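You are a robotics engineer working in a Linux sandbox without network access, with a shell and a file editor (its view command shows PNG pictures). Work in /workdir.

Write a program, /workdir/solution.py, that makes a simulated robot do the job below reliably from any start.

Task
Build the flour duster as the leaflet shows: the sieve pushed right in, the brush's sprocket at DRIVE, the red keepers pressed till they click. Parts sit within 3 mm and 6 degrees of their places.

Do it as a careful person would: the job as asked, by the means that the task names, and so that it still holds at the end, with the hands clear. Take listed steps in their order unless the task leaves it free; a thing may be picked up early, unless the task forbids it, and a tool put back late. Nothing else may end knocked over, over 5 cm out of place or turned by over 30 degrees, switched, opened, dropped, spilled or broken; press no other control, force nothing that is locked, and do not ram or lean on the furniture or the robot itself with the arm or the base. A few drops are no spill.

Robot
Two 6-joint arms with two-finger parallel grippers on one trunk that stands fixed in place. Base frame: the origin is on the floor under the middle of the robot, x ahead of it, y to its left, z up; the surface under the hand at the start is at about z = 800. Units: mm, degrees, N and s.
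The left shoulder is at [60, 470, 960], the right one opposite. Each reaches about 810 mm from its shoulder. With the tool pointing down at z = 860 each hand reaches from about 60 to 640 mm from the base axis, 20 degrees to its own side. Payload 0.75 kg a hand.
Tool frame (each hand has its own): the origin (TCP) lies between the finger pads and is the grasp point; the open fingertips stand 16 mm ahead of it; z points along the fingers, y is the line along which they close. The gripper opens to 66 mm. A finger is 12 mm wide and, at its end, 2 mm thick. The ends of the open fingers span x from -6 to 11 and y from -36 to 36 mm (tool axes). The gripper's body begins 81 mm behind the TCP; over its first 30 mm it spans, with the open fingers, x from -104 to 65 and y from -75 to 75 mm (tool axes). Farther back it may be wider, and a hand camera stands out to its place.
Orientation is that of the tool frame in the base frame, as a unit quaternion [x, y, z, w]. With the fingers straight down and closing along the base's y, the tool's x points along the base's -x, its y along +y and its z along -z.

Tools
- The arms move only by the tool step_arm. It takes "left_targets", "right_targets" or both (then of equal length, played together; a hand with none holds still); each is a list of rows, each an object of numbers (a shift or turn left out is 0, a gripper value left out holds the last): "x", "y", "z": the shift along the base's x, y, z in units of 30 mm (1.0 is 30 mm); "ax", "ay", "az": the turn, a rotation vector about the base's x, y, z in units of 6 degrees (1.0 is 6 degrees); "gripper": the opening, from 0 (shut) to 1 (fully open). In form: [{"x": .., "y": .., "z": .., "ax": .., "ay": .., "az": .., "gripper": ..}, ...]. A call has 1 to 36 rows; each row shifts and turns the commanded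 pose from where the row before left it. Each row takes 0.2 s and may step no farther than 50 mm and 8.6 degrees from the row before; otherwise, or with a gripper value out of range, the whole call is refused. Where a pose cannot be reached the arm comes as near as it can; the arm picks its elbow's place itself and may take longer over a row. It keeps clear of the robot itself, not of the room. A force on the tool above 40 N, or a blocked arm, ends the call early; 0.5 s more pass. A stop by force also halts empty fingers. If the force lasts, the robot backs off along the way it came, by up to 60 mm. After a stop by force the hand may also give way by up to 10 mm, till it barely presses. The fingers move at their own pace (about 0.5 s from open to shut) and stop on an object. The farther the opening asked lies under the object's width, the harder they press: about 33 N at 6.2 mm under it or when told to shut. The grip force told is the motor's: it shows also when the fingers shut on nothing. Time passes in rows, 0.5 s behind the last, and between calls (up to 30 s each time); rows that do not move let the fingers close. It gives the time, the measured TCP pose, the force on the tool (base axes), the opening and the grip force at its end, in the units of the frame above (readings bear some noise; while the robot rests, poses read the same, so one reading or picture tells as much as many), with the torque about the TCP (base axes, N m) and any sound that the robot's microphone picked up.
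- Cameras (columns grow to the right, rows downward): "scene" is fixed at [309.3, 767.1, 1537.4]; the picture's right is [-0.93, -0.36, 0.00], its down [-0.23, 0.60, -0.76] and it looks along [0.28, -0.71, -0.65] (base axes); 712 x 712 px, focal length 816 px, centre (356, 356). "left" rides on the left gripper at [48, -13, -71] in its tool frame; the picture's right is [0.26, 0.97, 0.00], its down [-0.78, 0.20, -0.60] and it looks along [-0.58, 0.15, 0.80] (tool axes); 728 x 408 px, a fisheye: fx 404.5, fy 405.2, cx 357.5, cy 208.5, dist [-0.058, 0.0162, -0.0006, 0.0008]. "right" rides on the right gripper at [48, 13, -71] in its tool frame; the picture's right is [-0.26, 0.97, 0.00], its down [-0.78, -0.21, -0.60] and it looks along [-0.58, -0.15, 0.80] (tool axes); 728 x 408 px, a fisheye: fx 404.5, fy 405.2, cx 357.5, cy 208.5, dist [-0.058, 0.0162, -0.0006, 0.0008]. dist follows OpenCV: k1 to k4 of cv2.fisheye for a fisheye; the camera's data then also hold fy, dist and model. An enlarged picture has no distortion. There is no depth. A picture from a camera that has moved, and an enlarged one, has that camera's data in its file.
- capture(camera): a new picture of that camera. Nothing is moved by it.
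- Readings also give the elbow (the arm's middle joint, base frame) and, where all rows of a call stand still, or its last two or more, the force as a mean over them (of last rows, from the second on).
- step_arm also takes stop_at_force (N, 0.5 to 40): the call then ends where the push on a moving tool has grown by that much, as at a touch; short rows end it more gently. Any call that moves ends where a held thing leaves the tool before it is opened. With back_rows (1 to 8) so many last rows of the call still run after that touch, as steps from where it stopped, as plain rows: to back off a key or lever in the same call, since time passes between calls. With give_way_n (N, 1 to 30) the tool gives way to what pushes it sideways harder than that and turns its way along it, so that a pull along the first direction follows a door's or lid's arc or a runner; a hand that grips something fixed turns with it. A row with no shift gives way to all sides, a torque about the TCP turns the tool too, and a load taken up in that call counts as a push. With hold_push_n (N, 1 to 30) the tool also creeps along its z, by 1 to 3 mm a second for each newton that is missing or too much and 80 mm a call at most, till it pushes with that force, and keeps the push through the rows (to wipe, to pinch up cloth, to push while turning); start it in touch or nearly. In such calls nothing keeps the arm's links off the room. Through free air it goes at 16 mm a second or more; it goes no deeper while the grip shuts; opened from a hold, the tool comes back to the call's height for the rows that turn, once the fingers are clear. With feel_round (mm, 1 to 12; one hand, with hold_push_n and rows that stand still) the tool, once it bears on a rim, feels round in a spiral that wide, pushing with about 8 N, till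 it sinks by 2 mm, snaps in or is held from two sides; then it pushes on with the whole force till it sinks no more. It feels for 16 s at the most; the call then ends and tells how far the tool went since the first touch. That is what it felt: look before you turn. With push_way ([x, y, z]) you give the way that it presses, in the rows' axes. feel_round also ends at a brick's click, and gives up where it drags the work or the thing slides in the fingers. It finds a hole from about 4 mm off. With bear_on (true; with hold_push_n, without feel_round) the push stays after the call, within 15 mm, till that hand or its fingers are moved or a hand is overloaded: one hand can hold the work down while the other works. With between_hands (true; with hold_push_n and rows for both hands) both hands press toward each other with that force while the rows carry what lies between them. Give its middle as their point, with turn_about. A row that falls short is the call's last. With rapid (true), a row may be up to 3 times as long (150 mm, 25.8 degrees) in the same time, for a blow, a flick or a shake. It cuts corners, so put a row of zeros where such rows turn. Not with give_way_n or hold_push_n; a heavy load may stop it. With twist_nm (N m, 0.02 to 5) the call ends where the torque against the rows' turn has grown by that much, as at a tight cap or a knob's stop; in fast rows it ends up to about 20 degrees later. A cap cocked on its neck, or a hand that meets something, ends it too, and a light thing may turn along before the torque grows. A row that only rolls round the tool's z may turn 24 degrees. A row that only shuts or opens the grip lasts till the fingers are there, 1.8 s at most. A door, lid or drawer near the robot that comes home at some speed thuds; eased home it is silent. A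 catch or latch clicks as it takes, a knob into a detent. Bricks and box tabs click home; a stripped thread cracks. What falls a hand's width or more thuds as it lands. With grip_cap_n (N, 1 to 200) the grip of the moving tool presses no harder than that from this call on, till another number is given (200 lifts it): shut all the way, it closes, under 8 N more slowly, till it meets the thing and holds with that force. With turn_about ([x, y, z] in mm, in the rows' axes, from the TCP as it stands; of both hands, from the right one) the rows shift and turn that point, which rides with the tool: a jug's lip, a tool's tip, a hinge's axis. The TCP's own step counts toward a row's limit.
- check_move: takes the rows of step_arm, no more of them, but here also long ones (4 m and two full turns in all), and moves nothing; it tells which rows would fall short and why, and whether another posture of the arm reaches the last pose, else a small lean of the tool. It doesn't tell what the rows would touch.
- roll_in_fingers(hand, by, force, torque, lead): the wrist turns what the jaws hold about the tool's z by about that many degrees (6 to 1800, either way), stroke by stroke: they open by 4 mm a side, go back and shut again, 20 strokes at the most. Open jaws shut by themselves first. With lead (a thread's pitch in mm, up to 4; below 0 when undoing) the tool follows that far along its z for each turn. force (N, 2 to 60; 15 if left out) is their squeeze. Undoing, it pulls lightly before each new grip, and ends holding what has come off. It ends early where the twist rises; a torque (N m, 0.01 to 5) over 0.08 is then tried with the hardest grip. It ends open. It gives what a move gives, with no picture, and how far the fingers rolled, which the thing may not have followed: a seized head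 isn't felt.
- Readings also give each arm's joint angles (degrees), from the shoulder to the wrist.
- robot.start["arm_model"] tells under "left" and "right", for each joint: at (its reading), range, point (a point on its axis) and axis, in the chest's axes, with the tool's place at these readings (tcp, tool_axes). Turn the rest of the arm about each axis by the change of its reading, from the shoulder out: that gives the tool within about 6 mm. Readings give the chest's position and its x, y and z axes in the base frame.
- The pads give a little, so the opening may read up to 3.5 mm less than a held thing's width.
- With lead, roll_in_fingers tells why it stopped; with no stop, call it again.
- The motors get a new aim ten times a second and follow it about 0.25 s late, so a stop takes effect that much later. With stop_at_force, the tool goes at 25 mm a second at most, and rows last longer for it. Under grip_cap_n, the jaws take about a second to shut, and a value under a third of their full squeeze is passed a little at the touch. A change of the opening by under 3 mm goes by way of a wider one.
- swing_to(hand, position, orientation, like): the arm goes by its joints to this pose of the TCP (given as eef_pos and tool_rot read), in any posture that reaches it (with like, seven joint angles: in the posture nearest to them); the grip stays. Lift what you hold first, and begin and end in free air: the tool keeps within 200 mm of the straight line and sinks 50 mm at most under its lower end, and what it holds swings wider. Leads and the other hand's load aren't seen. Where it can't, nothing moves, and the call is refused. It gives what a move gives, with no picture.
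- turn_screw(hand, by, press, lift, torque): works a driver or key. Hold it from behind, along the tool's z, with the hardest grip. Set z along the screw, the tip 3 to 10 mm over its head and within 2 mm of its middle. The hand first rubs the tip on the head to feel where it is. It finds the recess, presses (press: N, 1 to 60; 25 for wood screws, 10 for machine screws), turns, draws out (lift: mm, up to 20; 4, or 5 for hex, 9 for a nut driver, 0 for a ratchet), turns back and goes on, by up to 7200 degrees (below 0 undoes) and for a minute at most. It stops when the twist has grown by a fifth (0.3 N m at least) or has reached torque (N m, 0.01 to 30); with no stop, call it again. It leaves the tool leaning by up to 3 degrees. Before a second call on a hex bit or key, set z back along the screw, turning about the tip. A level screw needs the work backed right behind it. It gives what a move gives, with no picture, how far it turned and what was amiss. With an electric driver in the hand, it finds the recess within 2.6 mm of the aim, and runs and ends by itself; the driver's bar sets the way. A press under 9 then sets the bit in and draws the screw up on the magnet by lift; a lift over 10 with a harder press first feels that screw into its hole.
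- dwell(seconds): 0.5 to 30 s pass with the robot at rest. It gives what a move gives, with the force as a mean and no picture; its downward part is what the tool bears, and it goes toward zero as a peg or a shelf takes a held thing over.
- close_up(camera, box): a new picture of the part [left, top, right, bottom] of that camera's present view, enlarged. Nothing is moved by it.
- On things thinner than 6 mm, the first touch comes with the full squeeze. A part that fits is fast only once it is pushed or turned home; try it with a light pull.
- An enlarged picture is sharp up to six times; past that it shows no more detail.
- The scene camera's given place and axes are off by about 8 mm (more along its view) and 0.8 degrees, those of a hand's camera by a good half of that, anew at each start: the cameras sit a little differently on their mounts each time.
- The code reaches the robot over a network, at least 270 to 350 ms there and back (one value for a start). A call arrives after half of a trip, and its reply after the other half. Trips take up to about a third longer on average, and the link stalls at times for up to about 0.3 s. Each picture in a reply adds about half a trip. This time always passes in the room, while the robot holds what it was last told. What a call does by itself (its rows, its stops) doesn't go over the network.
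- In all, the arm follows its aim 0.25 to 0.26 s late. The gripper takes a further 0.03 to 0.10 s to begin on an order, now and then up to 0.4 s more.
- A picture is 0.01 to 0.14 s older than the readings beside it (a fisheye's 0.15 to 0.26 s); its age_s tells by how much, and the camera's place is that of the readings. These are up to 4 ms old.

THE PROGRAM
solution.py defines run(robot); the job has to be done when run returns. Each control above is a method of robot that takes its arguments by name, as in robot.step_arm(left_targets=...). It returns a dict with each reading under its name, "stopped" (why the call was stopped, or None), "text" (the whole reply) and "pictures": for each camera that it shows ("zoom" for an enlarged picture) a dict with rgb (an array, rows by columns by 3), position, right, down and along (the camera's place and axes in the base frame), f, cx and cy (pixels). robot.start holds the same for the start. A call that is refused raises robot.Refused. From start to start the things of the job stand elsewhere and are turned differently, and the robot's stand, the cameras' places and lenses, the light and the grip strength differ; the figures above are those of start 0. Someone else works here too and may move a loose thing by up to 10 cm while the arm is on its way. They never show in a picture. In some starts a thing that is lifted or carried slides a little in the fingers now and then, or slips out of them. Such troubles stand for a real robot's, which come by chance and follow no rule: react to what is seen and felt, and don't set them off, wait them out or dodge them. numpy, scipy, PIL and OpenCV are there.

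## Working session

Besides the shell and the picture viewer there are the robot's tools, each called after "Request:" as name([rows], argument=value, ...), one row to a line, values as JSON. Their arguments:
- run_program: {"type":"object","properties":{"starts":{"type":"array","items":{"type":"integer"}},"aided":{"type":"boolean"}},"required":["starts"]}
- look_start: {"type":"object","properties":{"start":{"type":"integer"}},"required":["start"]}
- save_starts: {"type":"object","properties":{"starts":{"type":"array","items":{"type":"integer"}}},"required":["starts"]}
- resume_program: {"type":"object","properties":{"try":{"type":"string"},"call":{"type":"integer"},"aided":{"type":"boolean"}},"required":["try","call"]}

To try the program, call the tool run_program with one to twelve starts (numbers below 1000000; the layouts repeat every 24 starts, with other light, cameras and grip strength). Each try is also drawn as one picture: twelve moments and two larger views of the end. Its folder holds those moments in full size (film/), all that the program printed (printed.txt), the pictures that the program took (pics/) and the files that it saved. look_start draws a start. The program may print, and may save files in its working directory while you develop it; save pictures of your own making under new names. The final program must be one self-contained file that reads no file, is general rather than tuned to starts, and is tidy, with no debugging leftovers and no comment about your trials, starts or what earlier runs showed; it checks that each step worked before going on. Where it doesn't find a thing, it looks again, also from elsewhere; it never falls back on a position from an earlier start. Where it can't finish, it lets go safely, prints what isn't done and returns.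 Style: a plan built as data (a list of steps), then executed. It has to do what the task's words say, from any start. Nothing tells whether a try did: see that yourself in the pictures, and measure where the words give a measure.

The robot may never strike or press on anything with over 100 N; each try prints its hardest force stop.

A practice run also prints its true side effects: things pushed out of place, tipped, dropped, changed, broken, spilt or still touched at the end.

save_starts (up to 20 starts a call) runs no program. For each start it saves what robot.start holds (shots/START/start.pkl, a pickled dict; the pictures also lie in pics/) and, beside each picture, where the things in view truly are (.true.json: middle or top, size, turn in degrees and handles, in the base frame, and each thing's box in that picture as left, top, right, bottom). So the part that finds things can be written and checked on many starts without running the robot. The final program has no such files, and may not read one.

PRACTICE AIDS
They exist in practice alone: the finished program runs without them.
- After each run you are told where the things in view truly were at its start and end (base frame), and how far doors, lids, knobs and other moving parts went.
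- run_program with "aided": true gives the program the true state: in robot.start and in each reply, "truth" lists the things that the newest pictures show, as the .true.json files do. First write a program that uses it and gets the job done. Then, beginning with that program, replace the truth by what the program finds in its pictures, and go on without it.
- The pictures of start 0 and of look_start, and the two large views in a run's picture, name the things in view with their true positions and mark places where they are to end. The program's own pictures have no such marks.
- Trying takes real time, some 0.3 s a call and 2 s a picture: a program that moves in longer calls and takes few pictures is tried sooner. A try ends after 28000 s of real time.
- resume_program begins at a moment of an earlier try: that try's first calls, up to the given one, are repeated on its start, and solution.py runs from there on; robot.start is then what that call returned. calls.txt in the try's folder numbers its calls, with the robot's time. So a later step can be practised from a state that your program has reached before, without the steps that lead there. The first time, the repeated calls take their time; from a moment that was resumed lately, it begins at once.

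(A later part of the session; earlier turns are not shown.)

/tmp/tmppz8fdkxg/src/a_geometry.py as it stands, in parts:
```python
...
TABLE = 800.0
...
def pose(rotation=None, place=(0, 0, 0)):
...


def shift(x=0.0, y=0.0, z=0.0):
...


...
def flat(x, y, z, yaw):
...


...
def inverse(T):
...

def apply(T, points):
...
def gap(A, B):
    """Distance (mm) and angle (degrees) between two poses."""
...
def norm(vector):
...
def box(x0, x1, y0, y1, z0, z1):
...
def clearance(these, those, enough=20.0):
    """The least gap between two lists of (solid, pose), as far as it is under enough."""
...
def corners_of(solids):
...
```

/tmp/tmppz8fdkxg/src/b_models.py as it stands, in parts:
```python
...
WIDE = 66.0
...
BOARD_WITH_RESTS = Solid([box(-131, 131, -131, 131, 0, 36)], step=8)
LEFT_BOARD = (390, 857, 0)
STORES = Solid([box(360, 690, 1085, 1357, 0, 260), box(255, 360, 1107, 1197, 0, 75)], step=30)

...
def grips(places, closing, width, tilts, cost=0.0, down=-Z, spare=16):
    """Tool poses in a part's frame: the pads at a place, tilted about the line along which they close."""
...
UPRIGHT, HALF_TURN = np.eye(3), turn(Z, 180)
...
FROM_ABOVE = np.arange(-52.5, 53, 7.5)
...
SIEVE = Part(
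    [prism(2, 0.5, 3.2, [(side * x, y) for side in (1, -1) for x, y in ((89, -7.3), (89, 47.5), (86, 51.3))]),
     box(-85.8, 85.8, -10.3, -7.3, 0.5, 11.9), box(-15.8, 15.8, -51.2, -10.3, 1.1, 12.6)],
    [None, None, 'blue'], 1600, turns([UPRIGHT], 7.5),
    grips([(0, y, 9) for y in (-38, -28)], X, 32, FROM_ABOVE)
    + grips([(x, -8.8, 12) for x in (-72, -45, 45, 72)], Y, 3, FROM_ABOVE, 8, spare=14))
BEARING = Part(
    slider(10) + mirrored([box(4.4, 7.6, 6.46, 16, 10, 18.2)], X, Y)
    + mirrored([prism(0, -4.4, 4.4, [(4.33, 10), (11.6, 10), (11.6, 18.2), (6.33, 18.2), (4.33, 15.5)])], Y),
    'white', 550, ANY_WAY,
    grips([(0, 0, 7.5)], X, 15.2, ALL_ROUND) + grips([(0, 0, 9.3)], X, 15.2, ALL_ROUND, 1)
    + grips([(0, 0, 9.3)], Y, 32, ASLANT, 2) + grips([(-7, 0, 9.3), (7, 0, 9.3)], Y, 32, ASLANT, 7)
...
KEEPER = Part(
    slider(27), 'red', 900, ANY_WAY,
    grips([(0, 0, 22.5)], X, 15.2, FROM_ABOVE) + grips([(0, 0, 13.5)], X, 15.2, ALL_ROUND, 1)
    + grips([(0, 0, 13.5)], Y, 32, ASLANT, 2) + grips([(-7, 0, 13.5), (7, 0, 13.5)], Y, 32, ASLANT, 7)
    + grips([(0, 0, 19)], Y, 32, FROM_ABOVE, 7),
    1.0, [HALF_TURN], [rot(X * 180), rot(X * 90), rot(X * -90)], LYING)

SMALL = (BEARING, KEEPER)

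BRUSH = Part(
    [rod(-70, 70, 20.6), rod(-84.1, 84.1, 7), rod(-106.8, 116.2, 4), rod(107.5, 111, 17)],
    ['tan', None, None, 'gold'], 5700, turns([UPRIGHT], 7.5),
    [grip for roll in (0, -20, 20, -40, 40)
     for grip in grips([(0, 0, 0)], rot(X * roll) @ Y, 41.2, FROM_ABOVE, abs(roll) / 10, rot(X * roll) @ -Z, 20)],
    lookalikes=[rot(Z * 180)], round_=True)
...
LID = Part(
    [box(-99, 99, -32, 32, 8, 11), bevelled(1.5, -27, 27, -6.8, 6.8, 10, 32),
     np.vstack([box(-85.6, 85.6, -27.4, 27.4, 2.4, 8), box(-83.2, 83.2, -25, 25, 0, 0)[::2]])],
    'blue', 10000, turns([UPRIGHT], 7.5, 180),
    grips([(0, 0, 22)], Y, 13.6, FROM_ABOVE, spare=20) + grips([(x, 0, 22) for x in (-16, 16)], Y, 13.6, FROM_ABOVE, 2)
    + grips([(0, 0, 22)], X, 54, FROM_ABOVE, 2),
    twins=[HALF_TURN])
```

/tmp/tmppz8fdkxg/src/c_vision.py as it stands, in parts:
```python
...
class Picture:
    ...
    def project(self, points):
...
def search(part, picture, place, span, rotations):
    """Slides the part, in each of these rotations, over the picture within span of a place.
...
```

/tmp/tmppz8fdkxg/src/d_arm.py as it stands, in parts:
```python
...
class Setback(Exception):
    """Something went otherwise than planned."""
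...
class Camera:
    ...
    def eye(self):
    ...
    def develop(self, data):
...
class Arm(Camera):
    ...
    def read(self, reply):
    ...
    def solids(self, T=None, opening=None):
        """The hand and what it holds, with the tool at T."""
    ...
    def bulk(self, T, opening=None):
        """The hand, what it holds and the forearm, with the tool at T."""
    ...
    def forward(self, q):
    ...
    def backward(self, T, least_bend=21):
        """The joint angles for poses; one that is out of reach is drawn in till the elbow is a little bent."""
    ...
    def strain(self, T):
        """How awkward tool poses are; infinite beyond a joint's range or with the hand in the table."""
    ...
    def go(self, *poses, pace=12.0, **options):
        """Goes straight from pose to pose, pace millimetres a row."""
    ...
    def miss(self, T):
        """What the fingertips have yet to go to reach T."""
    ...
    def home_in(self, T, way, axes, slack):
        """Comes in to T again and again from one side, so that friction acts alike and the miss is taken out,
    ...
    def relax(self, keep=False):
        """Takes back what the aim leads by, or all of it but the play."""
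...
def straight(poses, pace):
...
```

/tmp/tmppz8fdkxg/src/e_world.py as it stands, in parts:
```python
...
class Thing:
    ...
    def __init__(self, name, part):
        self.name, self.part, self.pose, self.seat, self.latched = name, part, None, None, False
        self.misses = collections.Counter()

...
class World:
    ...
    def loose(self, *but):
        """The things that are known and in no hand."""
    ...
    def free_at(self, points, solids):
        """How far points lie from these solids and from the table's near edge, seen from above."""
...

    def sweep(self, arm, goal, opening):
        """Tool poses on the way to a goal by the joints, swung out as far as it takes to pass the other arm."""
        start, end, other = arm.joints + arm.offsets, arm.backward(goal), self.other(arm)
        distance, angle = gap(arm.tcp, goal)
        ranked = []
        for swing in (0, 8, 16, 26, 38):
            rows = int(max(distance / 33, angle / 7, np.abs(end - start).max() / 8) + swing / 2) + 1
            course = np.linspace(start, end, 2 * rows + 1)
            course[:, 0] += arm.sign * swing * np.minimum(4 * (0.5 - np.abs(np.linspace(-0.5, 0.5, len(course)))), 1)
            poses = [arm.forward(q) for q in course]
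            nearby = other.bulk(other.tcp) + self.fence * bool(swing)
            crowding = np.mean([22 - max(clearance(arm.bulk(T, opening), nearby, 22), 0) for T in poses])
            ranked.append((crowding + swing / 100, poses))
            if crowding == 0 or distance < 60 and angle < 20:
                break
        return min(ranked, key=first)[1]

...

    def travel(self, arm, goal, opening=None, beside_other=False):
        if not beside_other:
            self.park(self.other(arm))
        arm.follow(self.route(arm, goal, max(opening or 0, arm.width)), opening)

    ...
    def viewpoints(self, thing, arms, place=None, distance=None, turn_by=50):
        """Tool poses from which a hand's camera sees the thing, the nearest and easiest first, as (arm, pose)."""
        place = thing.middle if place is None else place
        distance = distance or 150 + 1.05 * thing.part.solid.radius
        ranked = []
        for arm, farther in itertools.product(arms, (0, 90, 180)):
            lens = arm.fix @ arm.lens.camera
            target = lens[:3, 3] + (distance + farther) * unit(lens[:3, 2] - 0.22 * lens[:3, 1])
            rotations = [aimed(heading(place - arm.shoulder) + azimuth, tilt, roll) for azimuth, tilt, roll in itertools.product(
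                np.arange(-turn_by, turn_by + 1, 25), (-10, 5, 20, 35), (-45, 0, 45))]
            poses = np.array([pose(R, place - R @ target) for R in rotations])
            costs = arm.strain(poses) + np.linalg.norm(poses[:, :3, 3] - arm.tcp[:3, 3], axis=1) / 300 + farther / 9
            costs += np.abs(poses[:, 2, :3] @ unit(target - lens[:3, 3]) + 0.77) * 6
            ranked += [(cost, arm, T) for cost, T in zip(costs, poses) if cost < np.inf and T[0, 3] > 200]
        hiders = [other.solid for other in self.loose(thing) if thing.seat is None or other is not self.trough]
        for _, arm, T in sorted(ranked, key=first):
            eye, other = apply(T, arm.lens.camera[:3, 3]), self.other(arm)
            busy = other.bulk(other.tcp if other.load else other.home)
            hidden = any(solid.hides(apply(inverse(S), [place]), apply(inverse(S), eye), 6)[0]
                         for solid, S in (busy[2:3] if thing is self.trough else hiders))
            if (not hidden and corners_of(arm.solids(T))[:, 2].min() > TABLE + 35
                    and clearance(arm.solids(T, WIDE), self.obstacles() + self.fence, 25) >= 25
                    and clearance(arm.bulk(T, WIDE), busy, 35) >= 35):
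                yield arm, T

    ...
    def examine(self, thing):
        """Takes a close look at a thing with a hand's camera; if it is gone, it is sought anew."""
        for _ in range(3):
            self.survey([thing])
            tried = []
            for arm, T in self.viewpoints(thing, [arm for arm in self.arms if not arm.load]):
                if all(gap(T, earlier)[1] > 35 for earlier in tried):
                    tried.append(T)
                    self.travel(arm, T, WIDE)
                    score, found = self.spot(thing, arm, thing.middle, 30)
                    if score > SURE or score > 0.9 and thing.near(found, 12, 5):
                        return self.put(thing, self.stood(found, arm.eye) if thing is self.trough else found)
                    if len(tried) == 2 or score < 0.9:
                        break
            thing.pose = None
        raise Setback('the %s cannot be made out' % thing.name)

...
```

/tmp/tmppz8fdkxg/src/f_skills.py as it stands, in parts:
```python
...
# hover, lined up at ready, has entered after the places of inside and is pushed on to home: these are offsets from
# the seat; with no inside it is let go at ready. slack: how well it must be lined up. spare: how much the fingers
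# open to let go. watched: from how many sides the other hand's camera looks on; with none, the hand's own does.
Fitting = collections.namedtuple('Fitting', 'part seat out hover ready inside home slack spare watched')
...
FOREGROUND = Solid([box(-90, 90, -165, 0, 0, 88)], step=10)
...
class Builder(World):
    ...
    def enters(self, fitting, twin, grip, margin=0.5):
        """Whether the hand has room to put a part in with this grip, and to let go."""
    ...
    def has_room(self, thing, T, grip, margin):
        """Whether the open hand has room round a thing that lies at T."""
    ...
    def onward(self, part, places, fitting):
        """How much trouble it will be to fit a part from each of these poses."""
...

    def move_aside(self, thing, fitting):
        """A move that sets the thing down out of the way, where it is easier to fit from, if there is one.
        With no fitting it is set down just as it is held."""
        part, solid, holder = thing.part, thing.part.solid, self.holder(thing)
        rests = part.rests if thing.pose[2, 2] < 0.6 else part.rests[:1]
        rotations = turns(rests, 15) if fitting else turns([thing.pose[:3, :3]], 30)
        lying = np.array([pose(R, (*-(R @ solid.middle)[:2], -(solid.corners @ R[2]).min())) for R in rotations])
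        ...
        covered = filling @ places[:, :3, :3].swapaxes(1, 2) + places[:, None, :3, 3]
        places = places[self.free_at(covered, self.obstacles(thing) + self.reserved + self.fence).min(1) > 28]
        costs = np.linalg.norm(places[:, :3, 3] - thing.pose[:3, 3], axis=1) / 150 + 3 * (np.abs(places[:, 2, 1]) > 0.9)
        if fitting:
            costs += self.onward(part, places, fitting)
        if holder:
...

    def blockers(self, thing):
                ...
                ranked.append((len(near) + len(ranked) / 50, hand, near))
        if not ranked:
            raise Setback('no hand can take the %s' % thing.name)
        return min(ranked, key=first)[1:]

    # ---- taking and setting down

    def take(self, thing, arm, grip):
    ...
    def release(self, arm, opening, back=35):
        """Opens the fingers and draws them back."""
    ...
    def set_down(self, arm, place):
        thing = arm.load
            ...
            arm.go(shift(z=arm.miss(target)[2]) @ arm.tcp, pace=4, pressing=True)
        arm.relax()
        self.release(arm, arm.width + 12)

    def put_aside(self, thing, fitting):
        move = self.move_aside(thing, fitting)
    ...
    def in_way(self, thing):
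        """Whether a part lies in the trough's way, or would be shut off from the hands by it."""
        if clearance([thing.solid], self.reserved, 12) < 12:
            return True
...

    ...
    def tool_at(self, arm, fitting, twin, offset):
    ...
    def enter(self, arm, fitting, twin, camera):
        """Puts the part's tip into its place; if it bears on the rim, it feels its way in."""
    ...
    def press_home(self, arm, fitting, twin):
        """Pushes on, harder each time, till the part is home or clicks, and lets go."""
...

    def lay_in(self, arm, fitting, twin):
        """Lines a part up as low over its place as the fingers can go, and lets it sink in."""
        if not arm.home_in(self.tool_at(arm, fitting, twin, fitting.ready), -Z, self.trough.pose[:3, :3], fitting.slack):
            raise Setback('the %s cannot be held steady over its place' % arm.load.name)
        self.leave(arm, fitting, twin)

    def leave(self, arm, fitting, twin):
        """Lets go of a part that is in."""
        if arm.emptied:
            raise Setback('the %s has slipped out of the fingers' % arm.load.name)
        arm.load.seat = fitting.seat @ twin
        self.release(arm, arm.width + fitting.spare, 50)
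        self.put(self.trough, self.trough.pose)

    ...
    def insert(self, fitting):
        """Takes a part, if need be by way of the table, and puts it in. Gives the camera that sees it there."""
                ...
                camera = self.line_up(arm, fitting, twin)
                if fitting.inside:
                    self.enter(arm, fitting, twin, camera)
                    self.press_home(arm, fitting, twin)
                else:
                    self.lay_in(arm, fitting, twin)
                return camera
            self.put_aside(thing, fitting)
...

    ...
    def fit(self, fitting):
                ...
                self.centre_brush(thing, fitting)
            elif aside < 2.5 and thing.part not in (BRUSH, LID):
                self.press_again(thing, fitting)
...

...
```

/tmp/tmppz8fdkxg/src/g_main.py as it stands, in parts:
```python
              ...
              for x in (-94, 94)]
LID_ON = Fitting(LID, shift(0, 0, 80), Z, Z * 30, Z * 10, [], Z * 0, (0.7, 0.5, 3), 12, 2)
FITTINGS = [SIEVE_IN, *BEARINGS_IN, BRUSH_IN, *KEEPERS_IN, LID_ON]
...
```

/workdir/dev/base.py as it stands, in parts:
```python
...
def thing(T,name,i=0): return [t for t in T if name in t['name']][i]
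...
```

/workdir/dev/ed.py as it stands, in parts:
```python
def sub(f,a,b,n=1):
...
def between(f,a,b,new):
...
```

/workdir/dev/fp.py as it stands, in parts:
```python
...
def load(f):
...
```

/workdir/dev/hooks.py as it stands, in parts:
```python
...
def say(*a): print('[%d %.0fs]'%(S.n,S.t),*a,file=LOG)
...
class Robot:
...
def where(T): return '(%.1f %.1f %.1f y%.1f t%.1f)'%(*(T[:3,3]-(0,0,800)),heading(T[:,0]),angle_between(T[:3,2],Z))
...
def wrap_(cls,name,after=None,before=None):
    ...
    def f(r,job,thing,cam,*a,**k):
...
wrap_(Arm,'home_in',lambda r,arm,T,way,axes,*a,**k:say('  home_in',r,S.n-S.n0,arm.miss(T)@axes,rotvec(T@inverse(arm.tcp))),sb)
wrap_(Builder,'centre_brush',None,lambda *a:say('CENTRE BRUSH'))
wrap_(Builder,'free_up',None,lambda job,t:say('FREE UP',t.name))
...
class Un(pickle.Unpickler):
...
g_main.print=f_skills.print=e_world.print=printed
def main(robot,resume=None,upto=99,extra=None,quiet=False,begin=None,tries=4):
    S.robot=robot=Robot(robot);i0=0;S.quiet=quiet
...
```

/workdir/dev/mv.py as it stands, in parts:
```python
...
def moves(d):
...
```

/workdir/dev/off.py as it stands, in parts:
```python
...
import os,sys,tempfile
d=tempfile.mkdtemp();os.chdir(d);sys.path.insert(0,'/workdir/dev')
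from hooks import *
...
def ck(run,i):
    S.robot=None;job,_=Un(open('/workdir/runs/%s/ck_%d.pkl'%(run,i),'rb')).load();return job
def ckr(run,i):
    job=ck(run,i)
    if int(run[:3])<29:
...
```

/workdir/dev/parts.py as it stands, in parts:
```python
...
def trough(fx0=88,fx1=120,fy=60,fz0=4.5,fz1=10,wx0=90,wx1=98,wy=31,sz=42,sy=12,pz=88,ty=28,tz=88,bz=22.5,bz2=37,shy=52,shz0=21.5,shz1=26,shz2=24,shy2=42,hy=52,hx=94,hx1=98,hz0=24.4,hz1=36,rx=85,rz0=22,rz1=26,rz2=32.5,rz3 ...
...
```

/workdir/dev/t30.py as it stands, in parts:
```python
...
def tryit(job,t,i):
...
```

```bash
cd /workdir && cat > dev/t36.py <<'EOF'
from off import *
job=ck('030_start9',5);t=job.things[2];t.pose=flat(615,105,799.5,90);f=SIEVE_IN
print(where(job.trough.pose),where(job.work),job.onward(SIEVE,t.pose[None],f))
for arm in job.arms:
    for g in SIEVE.grips:
        a=arm.strain(t.pose@g.pose);b=arm.strain(job.work@f.seat@g.pose);c=arm.strain(shift(z=8) @ job.trough.pose @ shift(*f.ready) @ f.seat@g.pose)
        if a<np.inf and b<np.inf: print(arm.name,g.width,apply(g.pose,PAD),'%.1f %.1f %.1f'%(a,b,c),job.enters(f,np.eye(4),g),job.has_room(t,t.pose,g,2),arm.backward(t.pose@g.pose,0),arm.backward(job.work@f.seat@g.pose,0))
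EOF
python dev/t36.py
```

```text
(391.5 53.9 0.0 y-145.5 t0.0) (391.5 53.9 0.0 y-145.5 t0.0) [26.]
left 3 [45.  -8.8 12. ] 7.2 1.7 1.6 False False [-16.7  65.4  38.4 -46.7  68.5 -91.7] [-73.1  45.7  71.7  42.9  82.2  58.7]
left 3 [45.  -8.8 12. ] 7.7 2.4 2.5 False True [-17.   65.5  37.7 -46.5  68.7  87.5] [ -72.8   45.2   72.    43.    82.1 -121. ]
left 3 [45.  -8.8 12. ] 5.9 3.0 3.0 False True [-15.3  65.6  41.4 -55.8  67.7  94.9] [ -74.7   48.4   70.1   48.7   86.4 -123.7]
left 3 [72.  -8.8 12. ] 11.4 0.9 0.9 False True [ -18.2   64.7   33.3  -29.6   74.  -101.9] [-71.4  41.6  72.3  29.6  76.9  64.5]
left 3 [72.  -8.8 12. ] 5.8 1.3 1.2 False True [-16.1  63.   39.7 -38.4  70.2 -95. ] [-73.8  44.3  70.5  35.9  80.8  60.9]
left 3 [72.  -8.8 12. ] 4.3 1.8 1.6 False False [-14.2  62.8  43.7 -47.5  68.4 -87.8] [-75.9  47.4  68.3  41.7  85.1  58. ]
left 3 [72.  -8.8 12. ] 6.3 1.9 2.0 False True [-16.5  63.2  38.9 -38.3  70.5  84.3] [ -73.4   43.9   70.8   35.9   80.7 -118.8]
left 3 [72.  -8.8 12. ] 4.5 2.4 2.5 False True [-14.5  62.7  43.2 -47.3  68.6  91.5] [ -75.6   46.9   68.7   41.8   85.  -121.7]
left 3 [72.  -8.8 12. ] 4.6 3.0 3.0 False True [-12.7  63.5  45.9 -56.3  68.5  98.4] [ -77.4   50.3   66.4   47.4   89.5 -124. ]
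```

```bash
cd /workdir && for d in runs/029_start6 runs/030_start1[03467] runs/030_start20 runs/030_start12; do echo $d; sed -n '/step 12/,$p' $d/trace.txt | grep "hold lid\|take lid" | cut -c1-130; done; python - <<'EOF'
import sys;sys.path.insert(0,'dev')
from mv import *
for n,name,k,r in moves('030_start10'):
    if n in (230,231,232,233,249,250,251,274,275) and name=='step_arm': print(n,r['right_width'],r['right_grasp_force'],r['right_eef_pos'],r['right_contact_force'],r['stopped'],len(k.get('right_targets',[])))
EOF
python mont.py v/a.png 3 600 runs/030_start10/fits/225*.jpg runs/030_start10/fits/253_hold*.jpg runs/030_start10/fits/255_hold*.jpg
```

```text
runs/029_start6
[225 546s] take lid right w54 pad [ 0.  0. 22.] tilt 53 q [ 35.  61.  47. -48.  33.  63.]
[237 574s] hold lid True 0.49 w55.0 moved [ 2.6  0.2 -1.2 -0.7 -0.   0.4] err [ 7.1 -1.8  0.4] y-0 tilt 5
[239 582s] hold lid True 0.41 w55.0 moved [-0.3 -1.4  1.3 -0.6 -1.2 -0.2] err [ 7.5  0.1 -0.3] y0 tilt 5
[266 638s] hold lid True 0.49 w55.0 moved [ 0.5  2.4 -3.   0.7  0.9 -0.3] err [ 7.2 -3.5 -1.2] y-0 tilt 1
[268 644s] hold lid True 0.41 w55.0 moved [-4.  -2.8 -0.1 -0.4 -1.1 -0.2] err [8.3 0.2 0. ] y0 tilt 1
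runs/030_start10
[223 536s] take lid right w54 pad [ 0.  0. 22.] tilt 37 q [ 14.  47.  66.  33.  41. -56.]
[242 571s] take lid right w54 pad [ 0.  0. 22.] tilt 37 q [ 14.  47.  66.  33.  41. -57.]
[253 592s] hold lid True 0.45 w54.9 moved [ 9.8 -0.3 11.7 -0.1 -1.6 -1. ] err [ 7.6  0.9 -1.3] y0 tilt 2
[255 600s] hold lid True 0.43 w54.9 moved [-1.1  1.7 -0.5  0.3 -0.4 -0.7] err [5.  0.8 0.8] y1 tilt 2
[259 614s] hold lid True 0.54 w54.9 moved [ 1.8 -0.9 -0.7  0.1  0.8  0.4] err [ 6.1  0.2 -1.5] y1 tilt 0
[268 644s] hold lid True 0.53 w54.9 moved [ 2.6  2.2  2.6 -0.3  0.3 -0.1] err [ 5.5 -2.9 -3.1] y0 tilt 1
runs/030_start13
[259 609s] take lid right w54 pad [ 0.  0. 22.] tilt 37 q [ 17.  40.  80. -15.  24.  22.]
[271 634s] hold lid True 0.44 w55.2 moved [ 2.   0.4 -0.9  0.  -0.3  0.3] err [-2.4 -0.4  0.9] y-0 tilt 3
[273 643s] hold lid True 0.44 w55.2 moved [ 0.9  2.   0.5 -0.1 -1.  -0.5] err [-3.9 -1.8 -0.1] y0 tilt 3
runs/030_start14
[305 707s] take lid right w54 pad [ 0.  0. 22.] tilt 37 q [ 22.  38.  85.  17.  22. -24.]
[315 728s] hold lid True 0.47 w55.1 moved [ 1.  -1.9  0.   0.9  0.6 -0.1] err [-3.5  1.2  0.9] y0 tilt 2
[317 736s] hold lid True 0.42 w55.1 moved [ 3.3  3.3  1.8 -0.3 -1.6 -0. ] err [-6.6 -1.7 -1.5] y0 tilt 2
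runs/030_start16
[283 677s] take lid right w54 pad [ 0.  0. 22.] tilt 46 q [  19.   57.   52.  -36.   33. -130.]
[302 722s] take lid right w54 pad [ 0.  0. 22.] tilt 45 q [12. 59. 47. -3. 30.  4.]
[313 743s] hold lid True 0.36 w55.4 moved [ 0.2 -0.8 -0.4 -0.2 -0.2  0.1] err [-0.9  4.5  0.2] y-1 tilt 4
[320 758s] take lid right w14 pad [ 0.  0. 22.] tilt 31 q [ 47.  36.  87. -18.  28.  31.]
[329 776s] hold lid True 0.39 w13.2 moved [ 1.6 -2.7 -2.6 -0.5  0.3  0.5] err [0.6 1.1 1.2] y-0 tilt 1
[331 787s] hold lid True 0.40 w13.2 moved [ 1.4 -0.7  1.5  0.1 -0.6 -0.4] err [-0.3  0.2  0.2] y0 tilt 0
runs/030_start17
[219 543s] take lid right w54 pad [ 0.  0. 22.] tilt 37 q [ 5. 39. 82. -8. 22. 10.]
[229 564s] hold lid True 0.42 w55.2 moved [ 2.2 -0.1 -1.  -0.5  0.  -0.4] err [ 2.5  2.5 -0.9] y1 tilt 2
[231 570s] hold lid True 0.49 w55.2 moved [-1.3 -0.4  0.2  0.1  0.   0.1] err [ 2.2  2.7 -0.3] y1 tilt 2
runs/030_start20
[237 570s] take lid right w14 pad [ 0.  0. 22.] tilt 30 q [  4.  53.  52.  30.  65. -75.]
[248 599s] hold lid True 0.44 w13.3 moved [ 1.9 -1.8 -0.1 -1.  -0.9  0.5] err [-1.5 -5.  -0.3] y0 tilt 3
[250 607s] hold lid True 0.45 w13.3 moved [-0.5  0.1  0.2 -0.   0.4  0.4] err [-1.2 -4.7 -2.3] y-0 tilt 2
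runs/030_start12
[238 589s] take lid right w14 pad [ 0.  0. 22.] tilt 38 q [  4.  60.  42.  39.  72. -86.]
[247 617s] hold lid True 0.44 w13.0 moved [ 4.8  0.1  4.2 -0.1 -1.6 -0.5] err [-4.  -0.7 -1.1] y0 tilt 4
[249 624s] hold lid True 0.38 w13.0 moved [-3.3 -0.6 -1.1 -0.1  0.  -0.1] err [-2.2  1.1  0.8] y1 tilt 4
230 55.4 33.0 [646.8, -241.8, 834.9] [6.0, 2.1, 1.4] None 1
231 55.4 33.1 [646.3, -242.2, 848.6] [3.4, 0.7, -7.3] None 3
232 0.0 26.1 [633.5, -207.6, 942.2] [6.0, 0.6, 0.8] stopped in row 9 (right hand): the held thing left the tool; the commanded pose is now the measured one 19
233 0.0 25.3 [633.2, -206.4, 942.1] [6.2, 1.4, 1.1] None 0
249 55.0 32.9 [645.6, -241.0, 836.7] [2.9, 1.4, 0.0] None 1
250 55.0 32.3 [645.8, -241.4, 850.7] [3.1, 0.8, -6.4] None 3
251 54.9 32.8 [372.4, 36.3, 942.9] [-6.6, -6.4, -0.7] None 19
274 54.9 32.8 [367.7, 38.2, 942.7] [1.1, 1.3, -0.3] None 0
275 0.0 25.5 [373.0, -92.1, 970.5] [-8.8, -6.6, -1.1] stopped in row 9 (right hand): the held thing left the tool; the commanded pose is now the measured one 18
```

View /workdir/v/a.png

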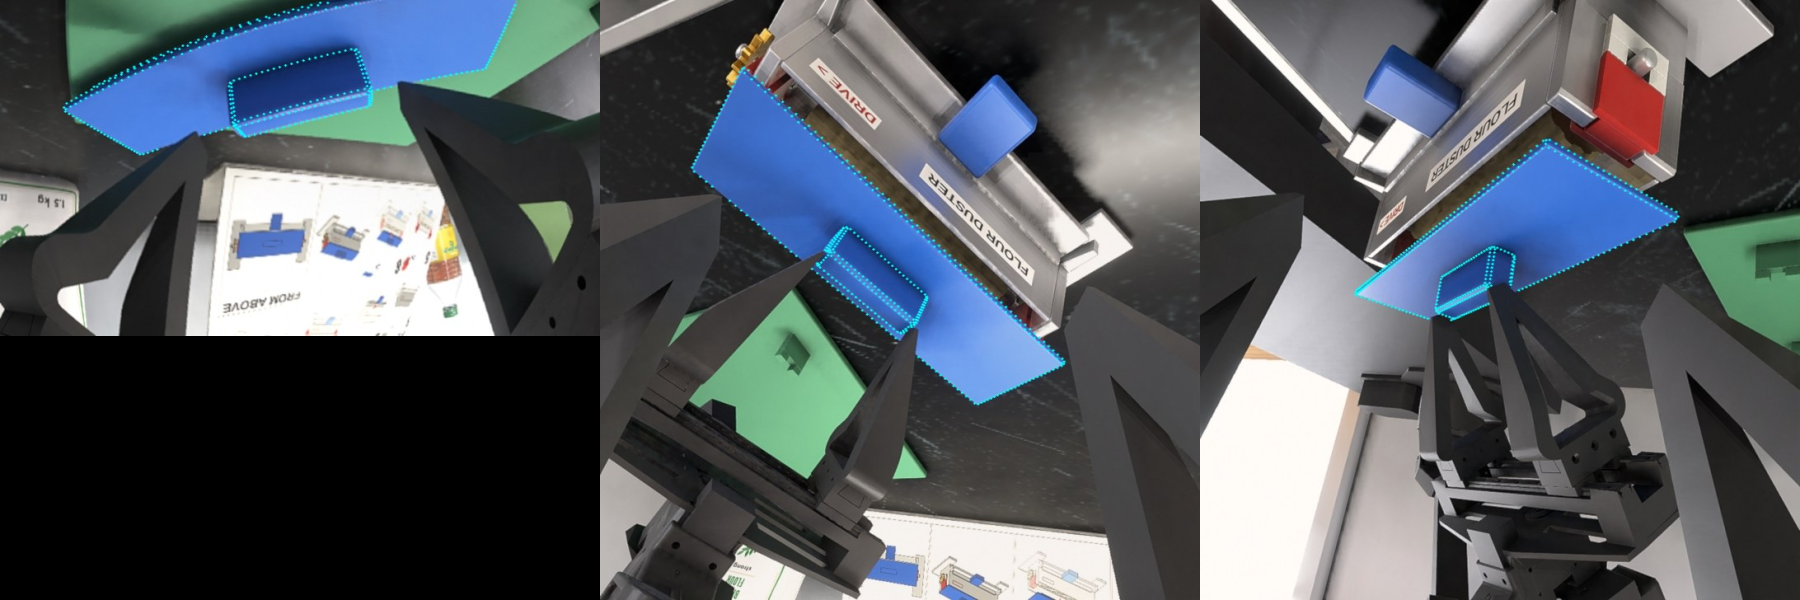

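```bash
cd /workdir && python - <<'EOF'
import re,glob,numpy as np
for d in sorted(glob.glob('runs/02[5-9]_*')+glob.glob('runs/03*'),key=lambda d:(int(d.split('start')[1]),d)):
    out=[];cur=None
    try: L=open(d+'/trace.txt').read().split('\n')
    except: continue
    for l in L:
        m=re.search(r'take (\w+) (\w+) w(\d+) .*tilt (\d+)',l)
        if m and m[1]!='trough': out.append(m[1][:2]+m[3]);first=True
        m=re.search(r'hold \w+ (\w+) .* moved \[([^]]*)\]',l)
        if m and out:
            v=np.array(m[2].split(),float)
            if np.linalg.norm(v[:3])>5.5 or np.linalg.norm(v[3:])>12: out[-1]+='(%.0f/%.0f)'%(np.linalg.norm(v[:3]),np.linalg.norm(v[3:]))
        if ('STOPPED' in l and 'left the tool' in l) or 'slipped out' in l: out[-1]+='!'
    print(d[5:],' '.join(out[:22]))
EOF
```

```text
025_start0 be15
028_start0 be15
030_start0 be15
025_start1 si32 be15 be15 br41(8/3)(6/1)
027_start1 si32(6/3) be15 be15 br41 ke15 ke15 li54
028_start2 be15 si32 be15 be15 br41(7/3) ke15 ke15 li54
025_start3 si32 be15 be15 br41(6/3) ke15 ke15 li14
025_start4 ke15 li14 si32 be15
028_start4 
029_start4 ke15 li14 si32 si32! si32 be15 be15 be15 br41 ke15 ke15 li14
025_start5 si32 si32(6/1) be15 be15
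028_start5 si32 si32! si32(7/3) be15 be32 be15 br41 ke15 ke32 ke32 ke15 li54
028_start6 be15 si32 be15 be15 br41 ke15 ke15
029_start6 si32 si32 be15 be15 br41 ke15 ke15 li54
025_start7 ke15 be32 si3 si32 be15 be15 br41(9/3)
028_start7 ke15 be32 si3(4/14) si32 be15 be15 br41 ke15 ke15 li14
030_start7 ke15 be32 si3 si32 be15 be15 br41 ke15 ke15 li14(12/1) li14 ke15 ke15 li14(9/1)
028_start8 si3 si32 si32 be15 be15 br41!
030_start8 si3 si32 be15 be15 br41(7/3) ke15 ke15 li14
028_start9 li14 be15
030_start9 li14 be15 si32 si32 si32 si32 si32 si32 si32 si32 si32 si32 si32 si32 si32 si32 si32 si32 si32 si32 si32 si32
025_start10 si32 be15 be15
028_start10 si32 be15
030_start10 si32 be15 be15 be15 be15 br41 ke15 ke15 li54! li54(15/2)!
025_start11 be15 si32 be15
028_start11 be15 be32(4/17) si32 si32 be32 be15 be15 br41 ke15 ke15 li14 ke15 ke15 li14
030_start12 ke15 si3 si32 be15 be15 br41 ke15 ke15 li14(6/2)
030_start13 be15 be15 si32 si32 be15 be15 br41(7/3) ke15 ke15 li54
030_start14 be15 si32 si32 be15 be15 br41 ke15 ke15(8/2) li54
025_start15 ke15
028_start15 ke15 ke32 be32 si32 be15 be15 br41 ke15 ke15 li14 li14 ke15 ke15 li14
025_start16 be15 si32 be15 be15 br41
028_start16 be15 si32 be15 be15 br41 ke15 ke15 li14 li14 li14 li14
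030_start16 be15 si32 be15 be15 be15 be15 br41 br41(6/1) ke15 ke15 li54 li54 li14
030_start17 si32 si32 be15 be32 be15 br41 ke15 ke15 li54
030_start18 be15 si32 si32 be15 be15 br41(9/3) ke15 ke15 li14(6/1)
025_start19 ke15 si32 si32 be15 be32 be32 be32 be15 br41(7/3) br41 ke15 ke15 li54
030_start20 si32 be15 be15 br41 ke15 ke15 li14
025_start22 si3 si3 si3 si3
027_start22 si3! si3 si32 be15 be15 br41(6/3) ke32 ke15 ke15 li14
```

```bash
cd /workdir && cat > /tmp/e1.py <<'EOF'
import sys; sys.path.insert(0,'/workdir/dev')
from ed import *
B,E,F,G='src/b_models.py','src/e_world.py','src/f_skills.py','src/g_main.py'
sub(B,"box(360, 690, 1085, 1357, 0, 260), box(255, 360, 1107, 1197, 0, 75)","box(372, 690, 1107, 1357, 0, 246), box(250, 372, 1097, 1197, 0, 70)")
sub(B,"""    grips([(0, 0, 22)], Y, 13.6, FROM_ABOVE, spare=20) + grips([(x, 0, 22) for x in (-16, 16)], Y, 13.6, FROM_ABOVE, 2)
    + grips([(0, 0, 22)], X, 54, FROM_ABOVE, 2),
    twins=[HALF_TURN])""","""    grips([(0, 0, 19.5)], Y, 13.6, FROM_ABOVE, spare=20) + grips([(x, 0, 20) for x in (-16, 16)], Y, 13.6, FROM_ABOVE, 2)
    + grips([(0, 0, 19.5)], X, 54, FROM_ABOVE, 2) + grips([(0, 0, 22)], X, 54, FROM_ABOVE, 4),
    twins=[HALF_TURN])

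SMALL, LAID = (BEARING, KEEPER), (BRUSH, LID)""")
sub(B,"SMALL = (BEARING, KEEPER)\n\n","")
sub(E,"self.misses = collections.Counter()","self.misses, self.rested = collections.Counter(), []")
between(E,"    def sweep(self","    def travel(self",'''    def sweep(self, arm, start, goal, opening):
        """Tool poses on the way to a goal by the joints, swung out as far as it takes to pass the other arm."""
        begin, end, other = arm.backward(start, 0), arm.backward(goal), self.other(arm)
        distance, angle = gap(start, goal)
        ranked = []
        for swing in (0, 8, 16, 26, 38):
            rows = int(max(distance / 33, angle / 7, np.abs(end - begin).max() / 8) + swing / 2) + 1
            course = np.linspace(begin, end, 2 * rows + 1)
            course[:, 0] += arm.sign * swing * np.minimum(4 * (0.5 - np.abs(np.linspace(-0.5, 0.5, len(course)))), 1)
            poses = [arm.forward(q) for q in course]
            nearby = other.bulk(other.tcp) + self.fence * bool(swing)
            crowding = np.mean([22 - max(clearance(arm.bulk(T, opening), nearby, 22), 0) for T in poses])
            ranked.append((crowding + swing / 100, poses))
            if crowding == 0 or distance < 60 and angle < 20:
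                break
        return min(ranked, key=first)[1]

    def route(self, arm, start, goal, opening):
        """The lowest way to a pose that keeps clear of everything: up, across and down."""
        sweep = self.sweep(arm, start, goal, opening)
        corners = corners_of(arm.solids(np.eye(4), opening))
        obstacles = [thing.solid for thing in self.loose()] + [(BOARD_WITH_RESTS, T) for T in self.boards] + self.fence
        for height in (18, 45, 62, 85, 110, 135, 170)[gap(start, goal)[0] > 60:]:
            path = [arm.forward(arm.backward(shift(z=max(TABLE + height - apply(T, corners)[:, 2].min(), 0)) @ T))
                    for T in sweep]
            if all(clearance(arm.solids(T, opening), obstacles, 12) >= 12 for T in path):
                break
        rise = straight([start, path[0]], 25) + [path[0]] if gap(start, path[0])[0] > 3 else []
        fall = [path[-1]] + straight([path[-1], goal], 20) if gap(path[-1], goal)[0] > 3 else []
        return rise + path[2::2] + fall

    def gets_past(self, arm, goal):
        """Whether a free hand gets to a pose, and home from there, past the other arm with its load."""
        other = self.other(arm)
        busy = other.bulk(other.tcp)
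        least = min(clearance(arm.bulk(arm.tcp, WIDE), busy) - 3, 12)
        return not other.load or all(clearance(arm.bulk(T, WIDE), busy) >= least for ends in ((arm.tcp, goal), (goal, arm.home))
                                     for T in self.route(arm, *ends, WIDE))

''')
sub(E,"self.route(arm, goal, max(opening or 0, arm.width))","self.route(arm, arm.tcp, goal, max(opening or 0, arm.width))")
sub(E,"if all(gap(T, earlier)[1] > 35 for earlier in tried):","if all(gap(T, earlier)[1] > 35 for earlier in tried) and self.gets_past(arm, T):")
sub(F,"""        if not ranked:
            raise Setback('no hand finds a place to look from')
        _, arm, T = min(ranked, key=first)
        self.travel(arm, T, WIDE, beside_other=bool(self.other(arm).load))
        return arm
""","""        for _, arm, T in sorted(ranked, key=first):
            if self.gets_past(arm, T):
                self.travel(arm, T, WIDE)
                return arm
        raise Setback('no hand finds a place to look from')
""")
sub(F,"""        places = places[self.free_at(covered, self.obstacles(thing) + self.reserved + self.fence).min(1) > 28]
        costs = np.linalg.norm(places[:, :3, 3] - thing.pose[:3, 3], axis=1) / 150 + 3 * (np.abs(places[:, 2, 1]) > 0.9)
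""","""        free = self.free_at(covered, self.obstacles(thing) + self.barred_to(thing) + self.fence).min(1)
        places, free = places[free > 18], free[free > 18]
        costs = np.linalg.norm(places[:, :3, 3] - thing.pose[:3, 3], axis=1) / 150 + np.maximum(30 - free, 0) / 2
        costs += 3 * (np.abs(places[:, 2, 1]) > 0.9)
        for earlier in thing.rested:
            alike = np.abs(places[:, :3, :3] - earlier[:3, :3]).max((1, 2)) < 0.5
            costs += 8 * alike * (np.linalg.norm(places[:, :3, 3] - earlier[:3, 3], axis=1) < 60)
""")
sub(F,"""    def move_aside(self""",'''    def barred_to(self, thing):
        """Where a thing is not to lie. The room before the trough's front is kept for the sieve, till that is in."""
        kept = any(other.part is SIEVE and other.seat is None and other is not thing for other in self.things)
        return [entry for entry in self.reserved if kept or entry[0] is not FOREGROUND]

    def move_aside(self''')
sub(F,"clearance([thing.solid], self.reserved, 12) < 12","clearance([thing.solid], self.barred_to(thing), 12) < 12")
sub(F,"""        arm.relax()
        self.release(arm, arm.width + 12)
""","""        arm.relax()
        thing.rested.append(place)
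        self.release(arm, arm.width + 12)
""")
between(F,"    def lay_in(self","    def leave(self",'''    def lay_in(self, arm, fitting, twin):
        """Lines a part up over its place, takes it straight down as far as is safe, and lets it sink in."""
        ready, axes = self.tool_at(arm, fitting, twin, fitting.ready), self.trough.pose[:3, :3]
        for _ in range(3):
            if arm.home_in(ready, -Z, axes, fitting.slack):
                for at in fitting.inside:
                    arm.go(shift(z=min(arm.miss(self.tool_at(arm, fitting, twin, at))[2], 0)) @ arm.tcp, pace=4)
                if not fitting.inside or (np.abs(arm.miss(ready) @ axes)[:2] < 1.4).all():
                    return self.leave(arm, fitting, twin)
                arm.go(shift(z=22) @ arm.tcp)
        raise Setback('the %s cannot be held steady over its place' % arm.load.name)

''')
sub(F,"""                if fitting.inside:
                    self.enter(arm, fitting, twin, camera)
                    self.press_home(arm, fitting, twin)
                else:
                    self.lay_in(arm, fitting, twin)
""","""                if thing.part in LAID:
                    self.lay_in(arm, fitting, twin)
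                else:
                    self.enter(arm, fitting, twin, camera)
                    self.press_home(arm, fitting, twin)
""")
sub(F,"thing.part not in (BRUSH, LID)","thing.part not in LAID")
sub(F,"the seat; with no inside it is let go at ready.","the seat; what is laid in is not pushed.")
sub(G,"LID_ON = Fitting(LID, shift(0, 0, 80), Z, Z * 30, Z * 10, [], Z * 0, (0.7, 0.5, 3), 12, 2)","LID_ON = Fitting(LID, shift(0, 0, 80), Z, Z * 38, Z * 20, [Z * 9], Z * 0, (0.7, 0.6, 5), 12, 2)")
sub('dev/hooks.py',"wrap_(Builder,'centre_brush'","wrap_(Builder,'leave',None,lambda job,arm,f,tw:arm.load.part in LAID and say('  LEAVE',arm.load.name,-arm.miss(job.tool_at(arm,f,tw,(0,0,0)))@job.trough.pose[:3,:3]))\nwrap_(World,'gets_past',lambda r,*a:r or say('  NOT PAST %.1fs'%S.dt))\nwrap_(Builder,'centre_brush'")
sub('dev/off.py',"    S.robot=None;job,_=Un(open('/workdir/runs/%s/ck_%d.pkl'%(run,i),'rb')).load();return job","""    S.robot=None;job,_=Un(open('/workdir/runs/%s/ck_%d.pkl'%(run,i),'rb')).load()
    for t in job.things: t.__dict__.setdefault('rested',[])
    return job""")
sub('dev/hooks.py',"begin=None,tries=4","begin=None,tries=6")
EOF
python /tmp/e1.py; cat > dev/t37.py <<'EOF'
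from t30 import *
for run,i,name,T in (('030_start0',5,'sieve',flat(744.2,361.2,815.1,-127.8)),('030_start9',5,'sieve',None),('030_start9',5,'sieve',flat(615,105,799.5,90)),('028_start6',12,'lid',None),('028_start16',12,'lid',None),('030_start10',12,'lid',None)):
    job=ckr(run,i);print(run);t=[t for t in job.things if t.name==name][0]
    if T is not None:
        if run=='030_start0': t.pose[:3,3]=T[:3,3]
        else: t.pose=T
    tryit(job,t,i)
from mv import moves as mvs
job=ck('030_start10',12);M={n:(name,k,r) for n,name,k,r in mvs('030_start10')}
L,R=job.arms;L.read(M[258][2]);R.read(M[258][2]);t=job.things[1];R.load=t;t.pose=job.trough.pose@shift(z=110);R.hold=inverse(R.tcp)@t.pose
t0=time.time()
print([(T[:3,3].round().tolist(),job.gets_past(L,T)) for _,T in itertools.islice(job.viewpoints(job.trough,[L],t.middle-Z*30,290,75),16)],time.time()-t0)
EOF
python dev/t37.py
```

```text
030_start0
  sieve (744.2 361.2 15.1 y-127.7 t8.3) no hand can take the sieve
030_start9
  sieve (736.0 463.9 17.8 y120.7 t7.2)  left 32 [  0. -28.   9.] q [ -5.  58.  48.  30.  39. -56.] -> (334.9 245.0 -0.5 y-90.0 t0.0) 0.3s
030_start9
  sieve (615.0 105.0 -0.5 y90.0 t0.0)  left 32 [  0. -28.   9.] q [-39.  62.  41.  30.  50. -53.] -> (334.9 245.0 -0.5 y-90.0 t0.0) 0.4s
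028_start6
  lid (696.3 -124.4 8.3 y94.1 t0.7)  right 54 [ 0.  0. 20.] q [ 35.  61.  48. -50.  33.  65.] -> (370.0 -210.0 0.0 y-105.0 t0.0) 0.3s
028_start16
  lid (745.1 -298.2 9.0 y84.2 t0.8)  right 54 [ 0.  0. 20.] q [  19.   57.   52.  -31.   34. -134.] -> (440.0 -385.0 0.0 y-90.0 t0.0) 0.3s
030_start10
  lid (658.8 -237.4 9.4 y141.0 t1.0) direct right 54 [ 0.  0. 20.] q [ 16.  50.  57.  21.  49. -46.] -> (615.0 -420.0 0.0 y15.0 t0.0) 0.5s
[([295.0, 130.0, 1066.0], True), ([329.0, 164.0, 1057.0], True), ([283.0, 134.0, 1057.0], True), ([331.0, 168.0, 1055.0], True), ([282.0, 139.0, 1055.0], True), ([287.0, 170.0, 1034.0], True), ([348.0, 195.0, 1034.0], True), ([242.0, 122.0, 1034.0], True), ([415.0, 192.0, 1034.0], True), ([307.0, 195.0, 1020.0], True), ([261.0, 168.0, 1016.0], True), ([250.0, 152.0, 1020.0], True), ([324.0, 204.0, 1016.0], True), ([215.0, 90.0, 1020.0], True), ([221.0, 59.0, 1034.0], True), ([219.0, 109.0, 1016.0], True)] 2.165672779083252
```

```bash
cd /workdir && python dev/why.py 030_start0 5 sieve | tail -16 | cut -c1-150; cat > dev/t38.py <<'EOF'
from off import *
job=ck('030_start0',5);t=job.things[2];t.pose[:3,3]=(744.2,361.2,815.1);job.fence=[(STORES,job.room)]
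for m in job.moves(t,t.pose[None],np.zeros(1),0.5): print(m.grip.width,apply(m.grip.pose,PAD))
# overlay of the palm on scene pictures
ims=[]
for run in ('029_start4','030_start16','030_start17','030_start12','030_start14','030_start20'):
    job=ck(run,4);s=int(run.split('start')[1])
    st=pickle.load(open('/workdir/shots/%d/start.pkl'%s,'rb'));p=job.scene.develop(st['pictures']['scene'])
    im=(np.clip(p.rgb[:,:,::-1]/255.,0,1)**0.55*255).astype(np.uint8);im=cv2.resize(im,None,fx=2,fy=2,interpolation=cv2.INTER_CUBIC);c=[]
    for arm in job.arms:
        arm.read(st)
        for piece in PALM.pieces[:1]:
            P=p.project(apply(arm.tcp,piece))*2
            for i in range(8):
                for j in range(i):
                    if (piece[i]!=piece[j]).sum()==1: cv2.line(im,tuple((P[i]*8).astype(int)),tuple((P[j]*8).astype(int)),(255,0,255),1,cv2.LINE_AA,3)
        c.append(p.project(apply(arm.tcp,(0,0,-110)))*2)
    c=min(c,key=lambda c:np.abs(c-712).max());x,y=np.clip(c,300,1424-300).astype(int);ims.append(im[y-300:y+300,x-300:x+300])
cv2.imwrite('/workdir/v/a.png',np.vstack([np.hstack(ims[:3]),np.hstack(ims[3:])]))
EOF
python dev/t38.py
```

```text
sieve (742.6 362.4 17.7 y-127.7 t8.3) up [0.11, 0.1, 0.99]
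17 reachable
2.2 left 32 [  0. -38.   9.] 43 low 13.2 self 5.0 board 5.0 fence -12.6 [] [  2.  52.  61. -46.  43.  65.]
2.3 left 32 [  0. -38.   9.] 36 low 13.3 self 5.0 board 5.0 fence -24.7 [] [  0.  55.  51. -33.  52.  52.]
2.4 left 32 [  0. -28.   9.] 43 low 14.1 self 5.0 board 5.0 fence -6.6 [] [  1.  54.  57. -44.  44.  62.]
2.6 left 32 [  0. -38.   9.] 43 low 9.7 self 5.0 board 5.0 fence -31.9 [] [   2.   52.   62.  -47.   43. -114.]
2.7 left 32 [  0. -28.   9.] 36 low 14.2 self 5.0 board 5.0 fence -25.0 [] [ -0.  58.  47. -32.  53.  50.]
2.8 left 32 [  0. -38.   9.] 51 low 13.2 self 5.0 board 5.0 fence -29.1 [] [  3.  51.  68. -62.  39.  81.]
2.9 left 32 [  0. -28.   9.] 51 low 14.2 self 5.0 board 5.0 fence -22.0 [] [  2.  53.  64. -60.  39.  78.]
2.9 left 32 [  0. -28.   9.] 43 low 10.6 self 5.0 board 5.0 fence -28.9 [] [   1.   54.   58.  -45.   44. -117.]
2.9 left 32 [  0. -38.   9.] 36 low 13.2 self 5.0 board 5.0 fence -26.9 [] [   1.   55.   53.  -34.   51. -127.]
3.4 left 32 [  0. -28.   9.] 36 low 14.2 self 5.0 board 5.0 fence -18.2 [] [   0.   57.   49.  -32.   52. -129.]
3.9 left 32 [  0. -28.   9.] 58 low 11.3 self 5.0 board 5.0 fence -21.5 [] [  3.  52.  70. -78.  38.  96.]
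4.0 left 32 [  0. -38.   9.] 58 low 10.3 self 5.0 board 5.0 fence -27.5 [] [  4.  51.  73. -80.  38.  98.]
5.5 left 32 [  0. -38.   9.] 29 low 13.5 self 5.0 board 5.0 fence -20.2 [] [  -1.   60.   40.  -24.   62. -136.]
6.4 left 32 [  0. -38.   9.] 29 low 13.5 self 5.0 board 5.0 fence -26.0 [] [ -1.  61.  38. -24.  63.  43.]
```

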